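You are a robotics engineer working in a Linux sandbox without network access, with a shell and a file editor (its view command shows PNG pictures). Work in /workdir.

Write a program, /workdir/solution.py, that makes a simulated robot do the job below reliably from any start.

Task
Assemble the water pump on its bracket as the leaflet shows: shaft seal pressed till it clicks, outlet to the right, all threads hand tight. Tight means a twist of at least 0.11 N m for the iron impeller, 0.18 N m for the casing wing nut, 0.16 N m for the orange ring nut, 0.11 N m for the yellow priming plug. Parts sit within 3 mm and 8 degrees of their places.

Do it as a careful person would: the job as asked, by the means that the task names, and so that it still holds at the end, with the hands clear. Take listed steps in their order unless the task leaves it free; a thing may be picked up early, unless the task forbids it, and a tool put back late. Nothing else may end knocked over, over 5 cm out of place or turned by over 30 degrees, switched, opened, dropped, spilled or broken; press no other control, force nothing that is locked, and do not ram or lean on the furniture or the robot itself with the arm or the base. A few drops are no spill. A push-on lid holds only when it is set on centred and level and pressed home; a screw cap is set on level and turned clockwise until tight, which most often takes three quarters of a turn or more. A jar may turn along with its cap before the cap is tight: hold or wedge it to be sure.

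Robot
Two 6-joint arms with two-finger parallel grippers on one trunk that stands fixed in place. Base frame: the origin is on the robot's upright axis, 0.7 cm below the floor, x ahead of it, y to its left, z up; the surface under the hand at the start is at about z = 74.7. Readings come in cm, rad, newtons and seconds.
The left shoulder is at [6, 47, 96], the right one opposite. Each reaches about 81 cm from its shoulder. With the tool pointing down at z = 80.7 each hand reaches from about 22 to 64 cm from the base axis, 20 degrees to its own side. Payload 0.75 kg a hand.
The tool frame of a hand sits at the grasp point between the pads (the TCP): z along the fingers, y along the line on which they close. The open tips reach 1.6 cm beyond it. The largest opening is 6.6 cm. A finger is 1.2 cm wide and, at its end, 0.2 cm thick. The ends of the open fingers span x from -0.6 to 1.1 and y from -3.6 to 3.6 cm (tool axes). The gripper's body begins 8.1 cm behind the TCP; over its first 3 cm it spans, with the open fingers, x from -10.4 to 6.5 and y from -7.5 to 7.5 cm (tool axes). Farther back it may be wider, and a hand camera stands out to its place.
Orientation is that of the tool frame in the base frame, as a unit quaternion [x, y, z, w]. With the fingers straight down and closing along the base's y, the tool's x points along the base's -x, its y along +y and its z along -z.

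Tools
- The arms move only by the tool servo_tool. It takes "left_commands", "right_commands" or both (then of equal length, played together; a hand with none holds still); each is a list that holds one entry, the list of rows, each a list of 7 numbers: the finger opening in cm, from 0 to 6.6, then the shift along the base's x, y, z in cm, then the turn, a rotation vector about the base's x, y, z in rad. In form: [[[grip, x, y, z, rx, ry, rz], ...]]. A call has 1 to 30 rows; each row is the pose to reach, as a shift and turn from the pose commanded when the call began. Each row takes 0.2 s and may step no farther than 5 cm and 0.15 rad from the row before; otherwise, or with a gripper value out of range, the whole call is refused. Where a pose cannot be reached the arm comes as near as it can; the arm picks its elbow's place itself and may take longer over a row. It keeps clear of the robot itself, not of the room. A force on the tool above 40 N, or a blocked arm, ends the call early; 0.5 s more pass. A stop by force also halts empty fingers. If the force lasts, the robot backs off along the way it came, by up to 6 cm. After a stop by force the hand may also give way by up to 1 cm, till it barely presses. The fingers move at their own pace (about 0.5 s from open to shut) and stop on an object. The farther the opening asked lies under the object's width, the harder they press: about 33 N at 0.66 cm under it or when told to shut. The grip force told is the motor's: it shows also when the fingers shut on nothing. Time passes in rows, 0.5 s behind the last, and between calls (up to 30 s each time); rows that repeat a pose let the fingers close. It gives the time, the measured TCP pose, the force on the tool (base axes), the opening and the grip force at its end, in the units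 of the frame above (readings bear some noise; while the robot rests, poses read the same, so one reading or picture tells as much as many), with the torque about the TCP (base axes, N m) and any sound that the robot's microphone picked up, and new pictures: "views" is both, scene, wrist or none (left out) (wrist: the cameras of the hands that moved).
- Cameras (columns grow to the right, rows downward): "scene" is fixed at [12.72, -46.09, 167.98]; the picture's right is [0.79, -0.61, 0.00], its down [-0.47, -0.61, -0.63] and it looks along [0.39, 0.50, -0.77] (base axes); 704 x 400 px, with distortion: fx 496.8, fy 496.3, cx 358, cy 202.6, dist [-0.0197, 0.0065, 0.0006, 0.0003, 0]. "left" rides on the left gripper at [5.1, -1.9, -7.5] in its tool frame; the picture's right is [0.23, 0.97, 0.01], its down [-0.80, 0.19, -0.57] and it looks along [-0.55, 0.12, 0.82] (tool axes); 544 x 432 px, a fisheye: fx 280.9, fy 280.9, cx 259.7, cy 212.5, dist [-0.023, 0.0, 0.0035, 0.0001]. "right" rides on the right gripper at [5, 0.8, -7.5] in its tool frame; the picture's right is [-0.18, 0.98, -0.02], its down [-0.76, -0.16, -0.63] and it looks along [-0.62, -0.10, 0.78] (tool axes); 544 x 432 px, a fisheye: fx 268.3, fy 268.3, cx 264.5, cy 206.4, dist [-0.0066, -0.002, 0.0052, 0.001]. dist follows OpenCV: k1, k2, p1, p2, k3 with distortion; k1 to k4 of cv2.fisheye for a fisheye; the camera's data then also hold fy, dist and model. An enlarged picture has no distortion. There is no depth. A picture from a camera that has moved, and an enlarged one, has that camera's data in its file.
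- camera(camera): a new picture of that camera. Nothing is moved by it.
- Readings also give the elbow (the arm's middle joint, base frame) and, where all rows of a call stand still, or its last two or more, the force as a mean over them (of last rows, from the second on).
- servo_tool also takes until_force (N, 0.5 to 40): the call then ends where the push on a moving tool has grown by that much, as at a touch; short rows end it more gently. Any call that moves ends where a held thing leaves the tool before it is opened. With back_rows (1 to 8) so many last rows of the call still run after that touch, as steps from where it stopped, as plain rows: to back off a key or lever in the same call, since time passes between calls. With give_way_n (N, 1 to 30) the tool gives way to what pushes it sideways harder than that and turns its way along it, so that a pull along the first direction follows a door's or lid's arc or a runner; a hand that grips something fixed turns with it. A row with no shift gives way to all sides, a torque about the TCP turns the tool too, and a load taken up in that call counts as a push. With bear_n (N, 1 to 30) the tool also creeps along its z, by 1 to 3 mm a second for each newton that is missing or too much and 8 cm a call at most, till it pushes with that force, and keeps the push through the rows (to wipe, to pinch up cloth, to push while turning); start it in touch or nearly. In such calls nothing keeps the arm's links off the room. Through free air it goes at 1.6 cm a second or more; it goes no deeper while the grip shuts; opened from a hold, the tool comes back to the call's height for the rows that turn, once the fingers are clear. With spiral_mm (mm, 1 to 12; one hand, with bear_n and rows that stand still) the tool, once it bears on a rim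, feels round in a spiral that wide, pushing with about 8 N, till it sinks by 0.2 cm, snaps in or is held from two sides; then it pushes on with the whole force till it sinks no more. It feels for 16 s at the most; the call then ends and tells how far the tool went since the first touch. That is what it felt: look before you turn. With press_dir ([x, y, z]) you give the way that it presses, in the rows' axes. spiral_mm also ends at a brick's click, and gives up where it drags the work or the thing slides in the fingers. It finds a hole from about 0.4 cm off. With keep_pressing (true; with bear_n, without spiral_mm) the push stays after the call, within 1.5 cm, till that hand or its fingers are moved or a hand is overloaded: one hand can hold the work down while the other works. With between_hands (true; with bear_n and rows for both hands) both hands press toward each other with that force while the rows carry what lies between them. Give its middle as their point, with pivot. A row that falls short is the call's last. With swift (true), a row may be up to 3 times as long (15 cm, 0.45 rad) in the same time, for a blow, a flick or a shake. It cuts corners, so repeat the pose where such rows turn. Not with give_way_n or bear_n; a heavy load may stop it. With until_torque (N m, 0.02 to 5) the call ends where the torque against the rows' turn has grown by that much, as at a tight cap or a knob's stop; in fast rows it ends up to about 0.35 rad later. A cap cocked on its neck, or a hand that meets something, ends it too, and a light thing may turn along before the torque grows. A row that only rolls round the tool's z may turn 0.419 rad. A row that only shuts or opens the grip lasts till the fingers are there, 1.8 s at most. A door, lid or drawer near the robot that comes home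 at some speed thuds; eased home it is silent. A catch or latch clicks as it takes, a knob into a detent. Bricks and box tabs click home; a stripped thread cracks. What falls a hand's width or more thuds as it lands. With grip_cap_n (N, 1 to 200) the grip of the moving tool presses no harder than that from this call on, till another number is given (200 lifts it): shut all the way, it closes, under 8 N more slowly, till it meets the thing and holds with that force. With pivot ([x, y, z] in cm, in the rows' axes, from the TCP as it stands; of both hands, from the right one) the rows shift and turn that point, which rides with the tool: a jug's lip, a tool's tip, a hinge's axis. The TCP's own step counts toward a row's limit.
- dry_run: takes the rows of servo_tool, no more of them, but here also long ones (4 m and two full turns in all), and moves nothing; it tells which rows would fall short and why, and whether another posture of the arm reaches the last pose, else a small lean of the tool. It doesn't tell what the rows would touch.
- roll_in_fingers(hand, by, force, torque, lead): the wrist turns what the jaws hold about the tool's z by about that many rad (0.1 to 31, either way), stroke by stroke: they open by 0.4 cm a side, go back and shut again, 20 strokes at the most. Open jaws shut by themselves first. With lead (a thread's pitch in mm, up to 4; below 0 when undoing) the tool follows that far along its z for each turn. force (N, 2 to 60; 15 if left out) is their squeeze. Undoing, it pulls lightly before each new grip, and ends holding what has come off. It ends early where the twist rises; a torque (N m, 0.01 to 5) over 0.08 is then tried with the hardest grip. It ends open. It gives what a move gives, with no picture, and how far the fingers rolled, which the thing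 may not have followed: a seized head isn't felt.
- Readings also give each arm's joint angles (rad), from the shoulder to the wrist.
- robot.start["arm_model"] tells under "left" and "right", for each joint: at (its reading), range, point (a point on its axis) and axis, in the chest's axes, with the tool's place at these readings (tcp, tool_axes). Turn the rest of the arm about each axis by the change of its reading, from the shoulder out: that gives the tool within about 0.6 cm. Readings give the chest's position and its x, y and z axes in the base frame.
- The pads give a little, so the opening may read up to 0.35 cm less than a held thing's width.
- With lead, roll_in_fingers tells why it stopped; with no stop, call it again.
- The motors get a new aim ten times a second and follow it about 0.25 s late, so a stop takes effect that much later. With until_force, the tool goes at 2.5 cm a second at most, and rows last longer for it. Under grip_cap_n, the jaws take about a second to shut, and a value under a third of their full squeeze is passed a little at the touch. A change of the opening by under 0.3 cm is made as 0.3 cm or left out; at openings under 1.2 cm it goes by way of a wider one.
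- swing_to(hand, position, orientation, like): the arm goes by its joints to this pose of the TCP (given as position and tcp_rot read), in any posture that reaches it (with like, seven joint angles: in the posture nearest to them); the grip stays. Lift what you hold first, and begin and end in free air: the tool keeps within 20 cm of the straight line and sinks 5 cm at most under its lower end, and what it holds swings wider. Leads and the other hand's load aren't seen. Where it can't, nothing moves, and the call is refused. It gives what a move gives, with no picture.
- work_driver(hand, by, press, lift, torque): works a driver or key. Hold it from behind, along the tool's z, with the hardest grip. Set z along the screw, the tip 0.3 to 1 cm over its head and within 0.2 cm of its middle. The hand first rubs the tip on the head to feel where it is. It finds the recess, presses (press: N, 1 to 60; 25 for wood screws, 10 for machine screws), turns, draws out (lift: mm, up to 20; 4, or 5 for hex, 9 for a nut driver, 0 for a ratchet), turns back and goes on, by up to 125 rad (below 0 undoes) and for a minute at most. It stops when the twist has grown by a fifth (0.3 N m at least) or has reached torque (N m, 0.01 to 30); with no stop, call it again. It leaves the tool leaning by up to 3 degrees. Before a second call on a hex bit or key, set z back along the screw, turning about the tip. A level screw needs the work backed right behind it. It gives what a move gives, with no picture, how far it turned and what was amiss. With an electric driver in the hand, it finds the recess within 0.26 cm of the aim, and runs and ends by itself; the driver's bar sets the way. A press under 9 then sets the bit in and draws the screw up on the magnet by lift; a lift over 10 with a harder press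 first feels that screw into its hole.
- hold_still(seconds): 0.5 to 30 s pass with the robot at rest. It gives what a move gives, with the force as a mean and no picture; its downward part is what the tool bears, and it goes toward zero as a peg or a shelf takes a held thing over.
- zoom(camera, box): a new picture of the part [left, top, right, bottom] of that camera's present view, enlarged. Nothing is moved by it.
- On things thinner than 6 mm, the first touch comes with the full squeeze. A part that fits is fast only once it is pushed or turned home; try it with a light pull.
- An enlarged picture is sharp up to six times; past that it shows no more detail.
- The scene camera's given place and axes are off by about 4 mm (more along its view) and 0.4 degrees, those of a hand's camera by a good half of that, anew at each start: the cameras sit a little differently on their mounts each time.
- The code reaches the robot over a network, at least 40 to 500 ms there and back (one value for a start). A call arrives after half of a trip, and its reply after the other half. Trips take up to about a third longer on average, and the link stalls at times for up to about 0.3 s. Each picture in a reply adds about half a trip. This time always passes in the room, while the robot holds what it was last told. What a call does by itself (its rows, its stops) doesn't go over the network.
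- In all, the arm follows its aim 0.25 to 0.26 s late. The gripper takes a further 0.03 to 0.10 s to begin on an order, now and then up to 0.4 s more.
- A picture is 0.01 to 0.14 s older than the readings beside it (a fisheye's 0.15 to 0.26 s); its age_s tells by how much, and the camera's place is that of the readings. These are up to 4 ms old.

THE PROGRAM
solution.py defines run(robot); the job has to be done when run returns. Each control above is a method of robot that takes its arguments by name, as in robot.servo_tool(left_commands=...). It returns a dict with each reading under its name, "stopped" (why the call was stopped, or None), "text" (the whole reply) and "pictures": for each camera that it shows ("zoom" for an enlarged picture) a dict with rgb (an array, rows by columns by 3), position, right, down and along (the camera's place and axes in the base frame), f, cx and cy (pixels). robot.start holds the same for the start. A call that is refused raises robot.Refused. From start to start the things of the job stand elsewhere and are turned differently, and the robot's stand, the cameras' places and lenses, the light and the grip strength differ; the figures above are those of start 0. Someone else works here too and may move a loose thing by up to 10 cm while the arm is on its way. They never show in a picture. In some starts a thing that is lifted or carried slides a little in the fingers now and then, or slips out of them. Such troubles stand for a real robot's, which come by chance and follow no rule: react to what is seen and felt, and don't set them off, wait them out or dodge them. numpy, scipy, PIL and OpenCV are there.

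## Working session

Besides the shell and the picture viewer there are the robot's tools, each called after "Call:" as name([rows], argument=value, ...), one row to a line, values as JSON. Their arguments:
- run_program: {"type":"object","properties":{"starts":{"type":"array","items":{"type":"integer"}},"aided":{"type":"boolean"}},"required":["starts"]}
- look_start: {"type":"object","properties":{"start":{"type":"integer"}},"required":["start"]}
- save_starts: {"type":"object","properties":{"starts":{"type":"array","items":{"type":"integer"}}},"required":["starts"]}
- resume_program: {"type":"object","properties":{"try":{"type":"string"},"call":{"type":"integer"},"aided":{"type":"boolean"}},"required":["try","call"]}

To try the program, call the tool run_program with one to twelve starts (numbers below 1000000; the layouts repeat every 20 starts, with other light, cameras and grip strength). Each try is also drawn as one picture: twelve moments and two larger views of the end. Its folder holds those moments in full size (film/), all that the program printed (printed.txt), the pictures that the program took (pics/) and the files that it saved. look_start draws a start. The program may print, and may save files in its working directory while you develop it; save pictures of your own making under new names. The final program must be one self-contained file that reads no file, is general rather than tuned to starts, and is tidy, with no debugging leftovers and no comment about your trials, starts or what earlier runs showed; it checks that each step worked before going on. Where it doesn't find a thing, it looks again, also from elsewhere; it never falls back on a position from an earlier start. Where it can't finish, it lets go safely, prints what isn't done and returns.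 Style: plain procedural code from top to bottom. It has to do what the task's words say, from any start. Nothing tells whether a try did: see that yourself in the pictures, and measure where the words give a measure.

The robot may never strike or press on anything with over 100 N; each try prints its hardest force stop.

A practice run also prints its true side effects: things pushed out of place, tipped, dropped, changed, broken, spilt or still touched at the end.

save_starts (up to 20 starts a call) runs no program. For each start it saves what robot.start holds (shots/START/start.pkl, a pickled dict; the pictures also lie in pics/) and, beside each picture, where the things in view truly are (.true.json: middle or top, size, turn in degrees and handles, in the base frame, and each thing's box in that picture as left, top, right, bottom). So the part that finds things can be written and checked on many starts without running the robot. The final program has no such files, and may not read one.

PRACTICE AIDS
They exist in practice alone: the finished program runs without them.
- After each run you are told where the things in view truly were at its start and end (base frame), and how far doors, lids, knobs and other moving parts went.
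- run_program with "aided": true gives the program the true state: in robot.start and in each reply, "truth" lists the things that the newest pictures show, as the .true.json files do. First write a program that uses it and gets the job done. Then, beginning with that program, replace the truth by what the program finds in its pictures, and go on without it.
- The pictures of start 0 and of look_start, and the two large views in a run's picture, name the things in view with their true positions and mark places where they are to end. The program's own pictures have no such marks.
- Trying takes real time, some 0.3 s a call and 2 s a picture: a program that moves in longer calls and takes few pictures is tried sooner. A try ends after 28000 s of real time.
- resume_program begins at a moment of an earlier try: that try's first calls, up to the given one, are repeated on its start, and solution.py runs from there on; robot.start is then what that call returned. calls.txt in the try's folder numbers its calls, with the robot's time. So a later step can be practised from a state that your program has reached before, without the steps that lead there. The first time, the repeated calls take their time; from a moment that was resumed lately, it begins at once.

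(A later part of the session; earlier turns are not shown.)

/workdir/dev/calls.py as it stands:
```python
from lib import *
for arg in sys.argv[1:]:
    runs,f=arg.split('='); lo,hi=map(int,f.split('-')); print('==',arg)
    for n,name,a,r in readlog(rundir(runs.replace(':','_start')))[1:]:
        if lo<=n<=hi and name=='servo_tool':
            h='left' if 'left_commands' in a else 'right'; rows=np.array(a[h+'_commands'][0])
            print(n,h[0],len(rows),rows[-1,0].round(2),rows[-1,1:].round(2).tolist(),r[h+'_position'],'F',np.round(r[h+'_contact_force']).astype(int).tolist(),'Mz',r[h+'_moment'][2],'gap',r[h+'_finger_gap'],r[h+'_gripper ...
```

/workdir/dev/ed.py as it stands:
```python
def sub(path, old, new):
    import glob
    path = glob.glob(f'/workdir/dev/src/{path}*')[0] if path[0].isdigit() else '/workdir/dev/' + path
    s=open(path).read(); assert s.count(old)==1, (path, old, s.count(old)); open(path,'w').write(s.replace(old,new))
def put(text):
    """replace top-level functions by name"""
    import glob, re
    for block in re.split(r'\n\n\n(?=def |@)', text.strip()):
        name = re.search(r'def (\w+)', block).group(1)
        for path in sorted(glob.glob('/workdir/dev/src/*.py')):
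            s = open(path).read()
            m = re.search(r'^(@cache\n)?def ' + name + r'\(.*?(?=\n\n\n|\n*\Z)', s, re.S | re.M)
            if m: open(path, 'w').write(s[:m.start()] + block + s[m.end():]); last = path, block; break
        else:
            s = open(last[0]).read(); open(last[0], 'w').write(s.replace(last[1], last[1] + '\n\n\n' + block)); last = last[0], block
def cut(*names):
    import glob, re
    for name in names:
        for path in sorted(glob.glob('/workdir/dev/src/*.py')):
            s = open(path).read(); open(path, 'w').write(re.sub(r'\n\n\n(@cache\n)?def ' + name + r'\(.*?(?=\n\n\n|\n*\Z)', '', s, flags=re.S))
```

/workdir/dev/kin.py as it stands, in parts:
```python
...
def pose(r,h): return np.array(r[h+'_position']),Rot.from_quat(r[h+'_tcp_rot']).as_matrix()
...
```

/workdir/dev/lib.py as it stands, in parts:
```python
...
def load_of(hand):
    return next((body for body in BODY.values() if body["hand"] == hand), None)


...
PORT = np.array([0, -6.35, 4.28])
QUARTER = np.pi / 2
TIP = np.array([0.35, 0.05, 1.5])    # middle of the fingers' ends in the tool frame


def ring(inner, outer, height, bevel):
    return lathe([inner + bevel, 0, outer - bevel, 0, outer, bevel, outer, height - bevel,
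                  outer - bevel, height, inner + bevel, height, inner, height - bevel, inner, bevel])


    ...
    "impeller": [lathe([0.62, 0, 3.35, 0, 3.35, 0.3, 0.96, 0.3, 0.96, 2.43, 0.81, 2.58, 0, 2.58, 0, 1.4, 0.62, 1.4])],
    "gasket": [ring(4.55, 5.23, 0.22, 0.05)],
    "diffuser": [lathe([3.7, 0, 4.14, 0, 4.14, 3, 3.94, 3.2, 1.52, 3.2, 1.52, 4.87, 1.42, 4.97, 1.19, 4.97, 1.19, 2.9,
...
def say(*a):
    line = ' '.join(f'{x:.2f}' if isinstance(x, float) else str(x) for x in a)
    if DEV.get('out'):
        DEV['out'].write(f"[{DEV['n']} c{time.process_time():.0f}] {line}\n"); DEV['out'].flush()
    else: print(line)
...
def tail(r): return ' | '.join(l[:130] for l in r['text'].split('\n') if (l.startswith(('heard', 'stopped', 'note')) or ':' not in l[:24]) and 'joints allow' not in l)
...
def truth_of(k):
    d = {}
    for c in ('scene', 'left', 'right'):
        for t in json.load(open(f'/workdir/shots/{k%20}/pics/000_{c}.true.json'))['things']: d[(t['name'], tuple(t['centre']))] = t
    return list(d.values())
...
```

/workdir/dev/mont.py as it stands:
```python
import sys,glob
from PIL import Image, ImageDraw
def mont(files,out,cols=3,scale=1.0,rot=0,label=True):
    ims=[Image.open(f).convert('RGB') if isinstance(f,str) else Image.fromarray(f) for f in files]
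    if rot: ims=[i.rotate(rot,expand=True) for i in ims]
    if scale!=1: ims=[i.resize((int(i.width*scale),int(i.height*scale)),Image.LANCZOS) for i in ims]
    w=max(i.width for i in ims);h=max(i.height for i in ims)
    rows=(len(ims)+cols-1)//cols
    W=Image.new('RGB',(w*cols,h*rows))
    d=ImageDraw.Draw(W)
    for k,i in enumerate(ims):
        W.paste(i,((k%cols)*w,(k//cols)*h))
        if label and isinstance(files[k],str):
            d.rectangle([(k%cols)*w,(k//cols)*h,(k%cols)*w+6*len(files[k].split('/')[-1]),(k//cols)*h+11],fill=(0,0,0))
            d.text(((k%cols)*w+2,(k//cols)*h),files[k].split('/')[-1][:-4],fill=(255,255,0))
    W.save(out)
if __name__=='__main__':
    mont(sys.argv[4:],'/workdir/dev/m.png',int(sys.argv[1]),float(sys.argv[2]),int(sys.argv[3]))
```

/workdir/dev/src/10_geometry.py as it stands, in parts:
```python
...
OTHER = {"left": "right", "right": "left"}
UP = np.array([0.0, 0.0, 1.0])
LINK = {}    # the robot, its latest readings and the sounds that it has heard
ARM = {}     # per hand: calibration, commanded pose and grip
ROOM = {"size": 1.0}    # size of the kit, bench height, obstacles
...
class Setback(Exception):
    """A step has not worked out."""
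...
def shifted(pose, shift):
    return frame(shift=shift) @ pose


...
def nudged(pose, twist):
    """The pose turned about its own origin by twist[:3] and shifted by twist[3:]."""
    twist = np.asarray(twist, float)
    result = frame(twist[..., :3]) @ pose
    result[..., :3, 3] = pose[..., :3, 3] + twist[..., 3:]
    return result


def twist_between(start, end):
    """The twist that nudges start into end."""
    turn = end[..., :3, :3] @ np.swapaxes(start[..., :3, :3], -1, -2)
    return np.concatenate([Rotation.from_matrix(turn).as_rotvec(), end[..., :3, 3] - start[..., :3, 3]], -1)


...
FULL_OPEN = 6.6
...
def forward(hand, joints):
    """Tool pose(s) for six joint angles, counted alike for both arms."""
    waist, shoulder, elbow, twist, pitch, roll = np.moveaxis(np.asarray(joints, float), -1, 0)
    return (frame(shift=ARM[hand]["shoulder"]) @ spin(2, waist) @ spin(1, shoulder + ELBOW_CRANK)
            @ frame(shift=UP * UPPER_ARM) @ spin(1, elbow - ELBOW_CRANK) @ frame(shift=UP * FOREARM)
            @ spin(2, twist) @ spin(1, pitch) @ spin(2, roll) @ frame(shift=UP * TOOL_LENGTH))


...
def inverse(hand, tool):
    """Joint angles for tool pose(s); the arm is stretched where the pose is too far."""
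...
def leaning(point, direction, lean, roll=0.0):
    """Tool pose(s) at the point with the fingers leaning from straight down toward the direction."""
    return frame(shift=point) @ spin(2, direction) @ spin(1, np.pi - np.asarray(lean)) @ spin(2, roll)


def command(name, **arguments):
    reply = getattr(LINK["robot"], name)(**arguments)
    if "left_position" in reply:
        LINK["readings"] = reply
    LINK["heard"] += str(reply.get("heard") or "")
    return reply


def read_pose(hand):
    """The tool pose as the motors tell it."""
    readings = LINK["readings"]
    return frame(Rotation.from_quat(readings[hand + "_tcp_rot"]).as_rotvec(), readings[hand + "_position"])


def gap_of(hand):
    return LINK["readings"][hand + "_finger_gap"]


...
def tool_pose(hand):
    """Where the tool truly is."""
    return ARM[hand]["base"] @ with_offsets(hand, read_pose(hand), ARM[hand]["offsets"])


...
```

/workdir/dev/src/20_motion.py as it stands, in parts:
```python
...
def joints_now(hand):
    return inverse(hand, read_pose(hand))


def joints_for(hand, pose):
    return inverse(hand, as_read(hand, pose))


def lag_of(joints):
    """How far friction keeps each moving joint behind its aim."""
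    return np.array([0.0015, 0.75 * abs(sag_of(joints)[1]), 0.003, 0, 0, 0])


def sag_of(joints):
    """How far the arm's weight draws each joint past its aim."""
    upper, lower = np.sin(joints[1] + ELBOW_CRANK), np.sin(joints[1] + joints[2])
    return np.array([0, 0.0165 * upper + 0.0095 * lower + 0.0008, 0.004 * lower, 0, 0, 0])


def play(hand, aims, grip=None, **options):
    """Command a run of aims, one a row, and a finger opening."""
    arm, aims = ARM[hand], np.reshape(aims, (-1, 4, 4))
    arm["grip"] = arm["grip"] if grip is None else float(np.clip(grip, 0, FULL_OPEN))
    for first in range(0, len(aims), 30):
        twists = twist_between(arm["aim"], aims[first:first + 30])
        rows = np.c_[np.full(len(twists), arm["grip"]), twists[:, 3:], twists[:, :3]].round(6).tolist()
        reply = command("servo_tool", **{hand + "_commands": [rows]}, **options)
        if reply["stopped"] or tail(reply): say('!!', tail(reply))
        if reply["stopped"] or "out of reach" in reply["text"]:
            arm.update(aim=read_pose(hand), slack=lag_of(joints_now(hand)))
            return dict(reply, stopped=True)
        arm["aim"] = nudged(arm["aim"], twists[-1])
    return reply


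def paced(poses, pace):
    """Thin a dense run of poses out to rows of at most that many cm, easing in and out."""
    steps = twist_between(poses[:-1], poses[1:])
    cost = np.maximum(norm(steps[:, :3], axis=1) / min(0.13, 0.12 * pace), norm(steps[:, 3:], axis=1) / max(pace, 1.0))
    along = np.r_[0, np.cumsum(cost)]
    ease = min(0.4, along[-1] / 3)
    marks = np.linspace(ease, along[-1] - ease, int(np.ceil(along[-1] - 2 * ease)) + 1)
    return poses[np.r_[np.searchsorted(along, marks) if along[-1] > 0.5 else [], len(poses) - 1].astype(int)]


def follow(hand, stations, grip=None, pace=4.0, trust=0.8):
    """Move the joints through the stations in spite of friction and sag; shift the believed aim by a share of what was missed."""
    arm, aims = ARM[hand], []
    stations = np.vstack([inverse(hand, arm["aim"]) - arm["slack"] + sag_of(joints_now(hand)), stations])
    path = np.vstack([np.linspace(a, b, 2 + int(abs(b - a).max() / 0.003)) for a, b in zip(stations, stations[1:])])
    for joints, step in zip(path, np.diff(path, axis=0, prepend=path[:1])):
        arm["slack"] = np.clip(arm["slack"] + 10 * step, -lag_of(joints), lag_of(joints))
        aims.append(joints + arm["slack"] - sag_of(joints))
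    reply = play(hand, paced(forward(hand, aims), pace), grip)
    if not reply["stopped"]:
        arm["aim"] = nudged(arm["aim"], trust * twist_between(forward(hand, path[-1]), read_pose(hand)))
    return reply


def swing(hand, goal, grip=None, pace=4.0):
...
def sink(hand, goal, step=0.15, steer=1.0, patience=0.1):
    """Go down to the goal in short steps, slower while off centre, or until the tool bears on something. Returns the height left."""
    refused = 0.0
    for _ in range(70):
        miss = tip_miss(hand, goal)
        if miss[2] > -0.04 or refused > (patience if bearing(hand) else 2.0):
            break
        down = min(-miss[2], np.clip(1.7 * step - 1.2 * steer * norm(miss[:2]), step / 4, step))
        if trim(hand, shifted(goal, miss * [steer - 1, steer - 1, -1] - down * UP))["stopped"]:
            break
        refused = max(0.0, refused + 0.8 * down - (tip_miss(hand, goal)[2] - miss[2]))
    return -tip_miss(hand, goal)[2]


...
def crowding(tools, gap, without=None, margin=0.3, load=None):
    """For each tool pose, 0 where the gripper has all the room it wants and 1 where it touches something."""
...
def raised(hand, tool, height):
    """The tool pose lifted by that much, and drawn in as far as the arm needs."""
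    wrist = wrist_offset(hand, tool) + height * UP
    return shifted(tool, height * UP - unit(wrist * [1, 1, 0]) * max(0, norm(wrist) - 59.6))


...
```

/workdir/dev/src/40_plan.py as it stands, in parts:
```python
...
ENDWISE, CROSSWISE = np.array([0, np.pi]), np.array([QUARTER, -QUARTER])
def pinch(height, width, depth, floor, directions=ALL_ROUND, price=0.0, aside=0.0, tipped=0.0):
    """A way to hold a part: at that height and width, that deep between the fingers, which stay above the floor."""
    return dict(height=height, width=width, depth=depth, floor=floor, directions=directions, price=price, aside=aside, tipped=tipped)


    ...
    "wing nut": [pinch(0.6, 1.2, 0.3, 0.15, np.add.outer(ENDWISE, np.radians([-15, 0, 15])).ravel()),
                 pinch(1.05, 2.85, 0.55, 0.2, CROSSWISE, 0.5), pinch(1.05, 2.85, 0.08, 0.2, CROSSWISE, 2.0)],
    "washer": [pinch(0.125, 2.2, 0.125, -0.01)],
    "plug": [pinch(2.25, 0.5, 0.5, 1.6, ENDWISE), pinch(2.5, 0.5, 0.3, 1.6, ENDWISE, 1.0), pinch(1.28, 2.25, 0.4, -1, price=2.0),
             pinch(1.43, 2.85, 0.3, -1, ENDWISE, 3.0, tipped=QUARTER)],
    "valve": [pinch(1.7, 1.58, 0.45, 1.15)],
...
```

View /workdir/dev/m.png

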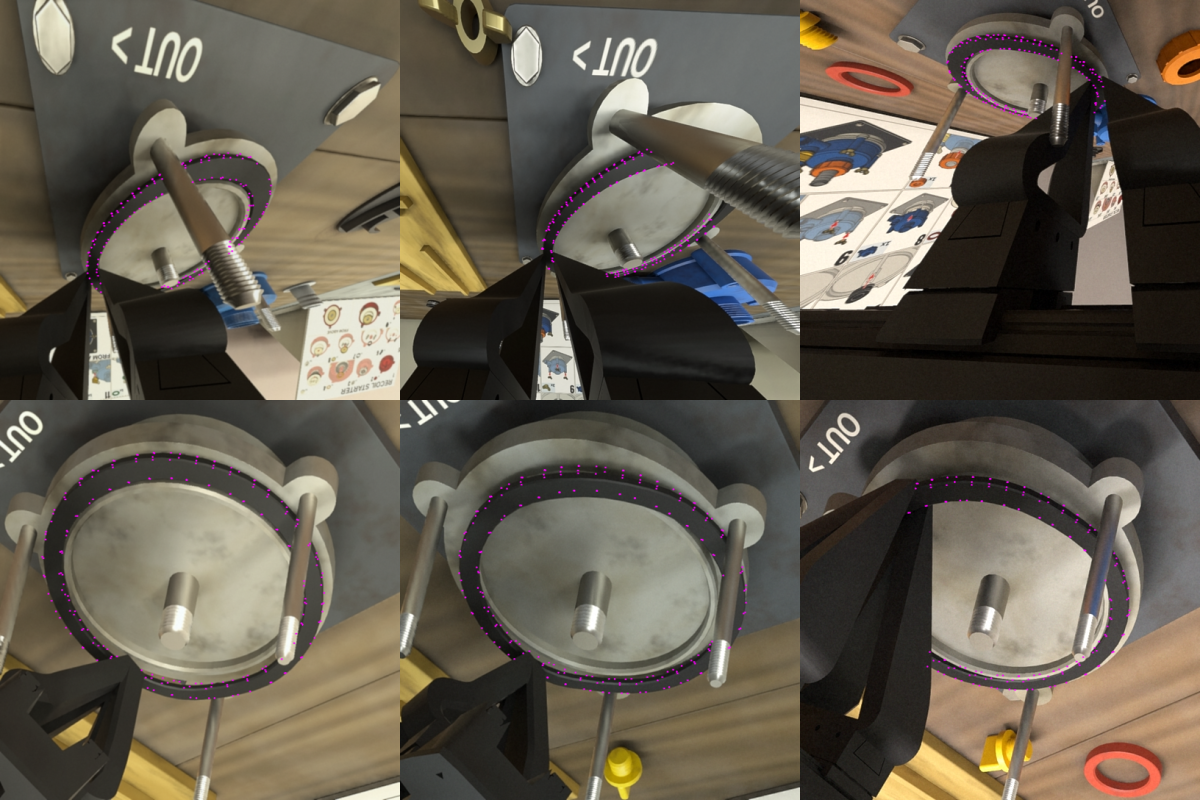

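```bash
cd /workdir/dev; python3 calls.py 018:1=672-674 018:1=700-708 018:1=729-737 | cut -c1-130;  ./lg '018:4' 'neck ring|gap' 400-760 120; cat t_p4.py; cat > t.py <<'E'
from lib import *
for k in range(20):
    T=truth_of(k); names={t['name'] for t in T}
    if k==0: print(names, T[0])
E
python3 t.py
```

```text
== 018:1=672-674
672 l 1 5.45 [-0.08, 0.04, -0.12, 0.0, 0.0, -0.0] [37.91, 43.49, 75.42] F [-2, -1, 15] Mz 0.14 gap 5.45 0.0
673 l 2 4.2 [0.0, 0.0, 0.0, 0.0, 0.0, 0.0] [37.9, 43.5, 75.42] F [-6, -1, 15] Mz 0.12 gap 4.18 0.8
674 l 5 4.2 [0.53, -0.15, 3.52, -0.0, -0.03, 0.01] [37.84, 43.53, 78.01] F [-1, 0, -8] Mz -0.1 gap 4.15 0.0
== 018:1=700-708
700 l 1 4.2 [-0.01, 0.06, -0.2, 0.0, 0.0, -0.0] [49.69, 7.48, 82.17] F [6, -7, 2] Mz 0.01 gap 4.15 0.5
702 l 2 5.25 [0.0, 0.0, 0.0, 0.0, 0.0, 0.0] [49.67, 7.48, 82.15] F [6, -6, 2] Mz 0.02 gap 5.21 0.1
703 l 7 5.25 [0.13, -0.66, 4.77, -0.02, -0.03, 0.0] [49.88, 7.25, 85.08] F [2, -3, -7] Mz -0.03 gap 5.23 0.1
705 l 2 6.33 [0.0, 0.0, 0.0, 0.0, 0.0, 0.0] [49.88, 7.25, 85.09] F [5, -6, -6] Mz -0.01 gap 6.31 0.0
706 l 6 6.33 [-0.11, 0.07, 3.98, 0.0, 0.0, 0.0] [49.87, 7.23, 89.14] F [2, -2, -6] Mz 0.0 gap 6.31 0.1
707 l 20 6.6 [-0.84, 4.36, -1.11, -0.55, 0.18, 2.12] [48.91, 11.26, 89.73] F [6, -6, 1] Mz 0.0 gap 6.6 0.0
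== 018:1=729-737
729 l 1 5.45 [-0.19, 0.11, -0.46, 0.01, 0.01, -0.01] [50.32, 8.12, 81.77] F [8, -7, 4] Mz 0.06 gap 5.47 0.1
730 l 1 5.45 [0.03, -0.05, -0.2, -0.0, -0.0, -0.01] [50.31, 8.12, 81.77] F [3, -3, 5] Mz 0.05 gap 5.5 0.1
731 l 2 4.2 [0.0, 0.0, 0.0, 0.0, 0.0, 0.0] [50.28, 8.05, 81.8] F [-3, 4, 2] Mz 0.05 gap 4.2 0.1
732 l 7 4.2 [0.19, -0.28, 5.3, -0.02, -0.04, 0.01] [50.47, 7.93, 85.19] F [11, -10, -4] Mz 0.0 gap 4.2 0.2
734 l 30 4.2 [-0.66, 0.05, 1.43, -0.2, 0.02, 2.62] [49.78, 7.88, 86.97] F [16, -14, 0] Mz 0.02 gap 4.2 0.0
735 l 7 4.2 [-0.08, 0.15, -3.44, 0.07, 0.03, -0.63] [49.71, 7.86, 85.31] F [2, -2, 4] Mz 0.04 gap 4.2 0.1
737 l 2 5.3 [0.0, 0.0, 0.0, 0.0, 0.0, 0.0] [49.61, 7.94, 84.91] F [-15, 14, -1] Mz -0.04 gap 5.28 0.0
== 018_start4
403 sight neck ring [-.33 .08 0 .09 -.43 .42] -.10
409 gap 4.99 4.59 .00
409 SETBACK the fingers have missed the neck ring
414 inspect neck ring [30.08 33.2 -.03] tilt .79 .04
414 <run_path>.Setback: the neck ring could not be mounted
430 gap 4.09 4.10 33.10
559 gap 2.85 2.92 33.30
608 twist left 75.00 lean 41.49 err [.1 -.7 -.1 -.2 -.5 -.8] Fz 5.50 Mz .31 gap 2.85
617 twist left 90.00 lean 28.65 err [-.2 -.1 .2 -.1 -.4 3.2] Fz 7.60 Mz .17 gap 1.12
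627 twist left 90.00 lean 28.65 err [-.4 -.4 .3 0 -1. 2.1] Fz 6.00 Mz .17 gap 2.85
640 twist left 90.00 lean 28.65 err [-.6 -.6 .4 -.3 -1.1 1.5] Fz 4.20 Mz .14 gap 1.20
649 twist left 90.00 lean 28.65 err [-.5 -.5 .2 -.2 -1. 0 ] Fz 2.40 Mz .17 gap 2.85
658 twist left 90.00 lean 28.65 err [-.6 -.4 .5 -.4 -.8 1.7] Fz 3.90 Mz .16 gap 1.19
672 twist left 90.00 lean 28.65 err [-.3 -.1 .1 0 -.5 .8] Fz 3.40 Mz .13 gap 2.85
682 twist left 90.00 lean 28.65 err [-.4 0 .2 -.2 -.2 1.6] Fz 5.60 Mz .15 gap 1.19
692 twist left 90.00 lean 28.65 err [-.3 -.5 .2 -.1 -.8 0 ] Fz 2.80 Mz .19 gap 2.85
703 twist left 90.00 lean 28.65 err [-.3 -.2 .3 -.2 -.1 .7] Fz 5.00 Mz .15 gap 1.22
713 twist left 90.00 lean 28.65 err [-.4 -.2 0 -.3 -.8 .5] Fz 3.70 Mz .15 gap 2.85
723 twist left 90.00 lean 28.65 err [-.1 -.3 .3 -.1 0 1.6] Fz 5.70 Mz .17 gap 1.17
733 twist left 85.00 lean 28.65 err [-.2 -.3 .1 -.2 -.8 1. ] Fz 4.90 Mz .16 gap 2.85
743 twist left 100.00 lean 34.38 err [-.6 -.4 .5 -.2 -.4 3.1] Fz 5.70 Mz .21 gap 1.14
753 twist left 85.00 lean 28.65 err [-.2 -.1 -.3 0 -.6 1.8] Fz 5.50 Mz .18 gap 2.85
from tune import *
ROOM['size']=.982
def plug(rt,L,R,_t,W,H,_b,_c):
    return [lathe([0,0,rt-_c,0,rt,_c,rt,L,R,L,R,L+_t,0,L+_t]),prism([-W,L+_t,W,L+_t,W,H,-W,H],_b)]
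par=dict(rt=.66,L=1.1,R=1.12,_t=.35,W=1.1,H=2.85,_b=.25,_c=.12); out=[]
P=frame(shift=(75.2,-20.7,76.0))@spin(2,np.radians(-30))@spin(1,-QUARTER)@spin(0,np.pi)@frame(shift=(0,0,-1.4))
P=frame(shift=(75.3,-20.9,76.0))@spin(2,np.radians(52))@spin(1,QUARTER)@frame(shift=(0,0,-1.4))
ims,P=tune(plug,par,P,[V7[53],V7[39]],[.1]*3+[.3]*2+[.1],1e-4,(30,20,14,10,7,5,3))
ims,P=tune(plug,par,P,tune.views,[.2]*3+[.2]*3,.05,(5,3,3,2.5,1.8,1.8,1.3,1,1),fixed=('H',)); out+=ims
mont(out,'m.png',2,.8)
{'shaft seal', 'iron impeller', 'yellow priming plug', 'green plug washer', 'casing wing nut', 'red neck ring', 'cream diffuser', 'brass shim', 'grey hose tail', 'large casing gasket', 'yellow tee spanner', 'blue pump casing', 'check valve', 'orange ring nut'} {'name': 'brass shim', 'centre': [49.9, -13.3, 76.5], 'size': [2.2, 2.2, 0.2], 'yaw': -85.0, 'tilt': 0, 'foot_top_z': [76.4, 76.6], 'box': [250, 191, 266, 204]}
```

```bash
cd /workdir/dev; cat > t.py <<'E'
from ed import *
sub('15','"gasket": [ring(4.55, 5.23, 0.22, 0.05)]','"gasket": [ring(4.55, 5.22, 0.28, 0.05)]')
put('''
def play(hand, aims, grip=None, **options):
    """Command a run of aims, one a row, and a finger opening. Returns why the arm stopped short, if it did."""
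    arm, aims = ARM[hand], np.reshape(aims, (-1, 4, 4))
    arm["grip"] = arm["grip"] if grip is None else float(np.clip(grip, 0, FULL_OPEN))
    for first in range(0, len(aims), 30):
        twists = twist_between(arm["aim"], aims[first:first + 30])
        rows = np.c_[np.full(len(twists), arm["grip"]), twists[:, 3:], twists[:, :3]].round(6).tolist()
        reply = command("servo_tool", **{hand + "_commands": [rows]}, **options)
        if reply["stopped"] or tail(reply): say('!!', tail(reply))
        if reply["stopped"] or "out of reach" in reply["text"]:
            arm.update(aim=read_pose(hand), slack=lag_of(joints_now(hand)))
            return reply["stopped"] or "out of reach"
        arm["aim"] = nudged(arm["aim"], twists[-1])
    return ""


def follow(hand, stations, grip=None, pace=4.0, trust=0.8, **options):
    """Move the joints through the stations in spite of friction and sag; shift the believed aim by a share of what was missed."""
    arm, aims = ARM[hand], []
    stations = np.vstack([inverse(hand, arm["aim"]) - arm["slack"] + sag_of(joints_now(hand)), stations])
    path = np.vstack([np.linspace(a, b, 2 + int(abs(b - a).max() / 0.003)) for a, b in zip(stations, stations[1:])])
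    for joints, step in zip(path, np.diff(path, axis=0, prepend=path[:1])):
        arm["slack"] = np.clip(arm["slack"] + 10 * step, -lag_of(joints), lag_of(joints))
        aims.append(joints + arm["slack"] - sag_of(joints))
    stopped = play(hand, paced(forward(hand, aims), pace), grip, **options)
    if not stopped:
        arm["aim"] = nudged(arm["aim"], trust * twist_between(forward(hand, path[-1]), read_pose(hand)))
    return stopped


def rise(hand, height, grip=None, pace=1.0):
    return follow(hand, [joints_for(hand, raised(hand, tool_pose(hand), share * height)) for share in (0.3, 0.6, 1)], grip, pace)


def travel(hand, goal, grip=None):
    """Go up, over and down to the goal, as low as the things on the way allow."""
    park(OTHER[hand])
    start, load, best = tool_pose(hand), load_of(hand), (np.inf, None)
    hanging = -UP * DROOP * bool(load and load["kind"] == "gasket")
    for height in (0, 5, 9, 13, 17, 22, 28):
        lifts = [max(ROOM["bench"] + height - pose[2, 3], least) for pose, least in ((start, 0), (goal, 1))]
        stations = joints_for(hand, np.array([start, raised(hand, start, lifts[0] / 2), raised(hand, start, lifts[0]),
                                              raised(hand, goal, lifts[1]), raised(hand, goal, lifts[1] / 2), goal]))
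        way = shifted(paced(forward(hand, np.linspace(stations[2], stations[3], 200) + ARM[hand]["offsets"]), 2.0), hanging)
        best = min(best, (crowding(way, max(gap_of(hand), grip or 0), margin=2.5, load=load).max(), stations), key=itemgetter(0))
        if best[0] < 0.2 or norm(twist_between(start, goal) * [10, 10, 6, 1, 1, 0]) < 1.5:
            break
    stopped = follow(hand, best[1][1:], grip, 2.5 if load else 3.5)
    if stopped:
        raise Setback(f"the {hand} arm has not got to its goal: {stopped}")


def park(hand):
    """Take the hand up and out of the way, and right its wrist if that has folded over."""
    goal = leaning(ARM[hand]["shoulder"] + [24, 0, 6], 0.0, 0.1)
    if norm(tool_pose(hand)[:3, 3] - goal[:3, 3]) > 8:
        lifted = raised(hand, tool_pose(hand), max(0, goal[2, 3] - 6 - tool_pose(hand)[2, 3]))
        follow(hand, joints_for(hand, np.array([lifted, goal])))
    if LINK["readings"][hand + "_joint angles"][5] * LINK["robot"].start[hand + "_joint angles"][5] < 0:
        start = LINK["robot"].start
        command("swing_to", hand=hand, position=goal[:3, 3].tolist(), orientation=list(start[hand + "_tcp_rot"]),
                like=[0, *start[hand + "_joint angles"][1:6], 0])
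        ARM[hand].update(aim=read_pose(hand), slack=np.zeros(6))
''')
sub('20','- down * UP))["stopped"]:','- down * UP)):')
sub('15','QUARTER = np.pi / 2\n','QUARTER = np.pi / 2\nDROOP = 2.2    # how far the gasket hangs down when it is held by its wall\nWINGED = ("wing nut", "plug")\n')
sub('40','''pinch(1.05, 2.85, 0.55, 0.2, CROSSWISE, 0.5), pinch''','''pinch(1.05, 2.85, 0.55, 0.2, CROSSWISE, 0.5), pinch''')
sub('40','''             pinch(1.43, 2.85, 0.3, -1, ENDWISE, 3.0, tipped=QUARTER)],''','''             pinch(2.2, 2.18, 0.5, 1.6, CROSSWISE, 1.0), pinch(1.43, 2.85, 0.3, -1, ENDWISE, 3.0, tipped=QUARTER),
             *[pinch(1.28, 2.3, 0.4, -1, price=8.0, tipped=angle) for angle in (0.35, -0.35)]],''')
E
python3 t.py; grep -n "tipped" src/40_plan.py; python3 - <<'E'
import pickle
s=pickle.load(open('/workdir/shots/0/start.pkl','rb')); print([k for k in s if k!='pictures'])
E
```

```text
9:def pinch(height, width, depth, floor, directions=ALL_ROUND, price=0.0, aside=0.0, tipped=0.0):
11:    return dict(height=height, width=width, depth=depth, floor=floor, directions=directions, price=price, aside=aside, tipped=tipped)
26:             pinch(2.2, 2.18, 0.5, 1.6, CROSSWISE, 1.0), pinch(1.43, 2.85, 0.3, -1, ENDWISE, 3.0, tipped=QUARTER),
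27:             *[pinch(1.28, 2.3, 0.4, -1, price=8.0, tipped=angle) for angle in (0.35, -0.35)]],
44:        tools = frame([way["tipped"], 0, 0], UP * way["height"] * size) @ leaning(0 * UP, direction, lean) @ frame(shift=-spot)
['stopped', 'text', 't', 'left_position', 'left_tcp_rot', 'left_contact_force', 'left_moment', 'left_finger_gap', 'left_gripper_force', 'left_joint angles', 'left_elbow', 'right_position', 'right_tcp_rot', 'right_contact_force', 'right_moment', 'right_finger_gap', 'right_gripper_force', 'right_joint angles', 'right_elbow', 'chest position', 'chest axes', 'arm_model']
```

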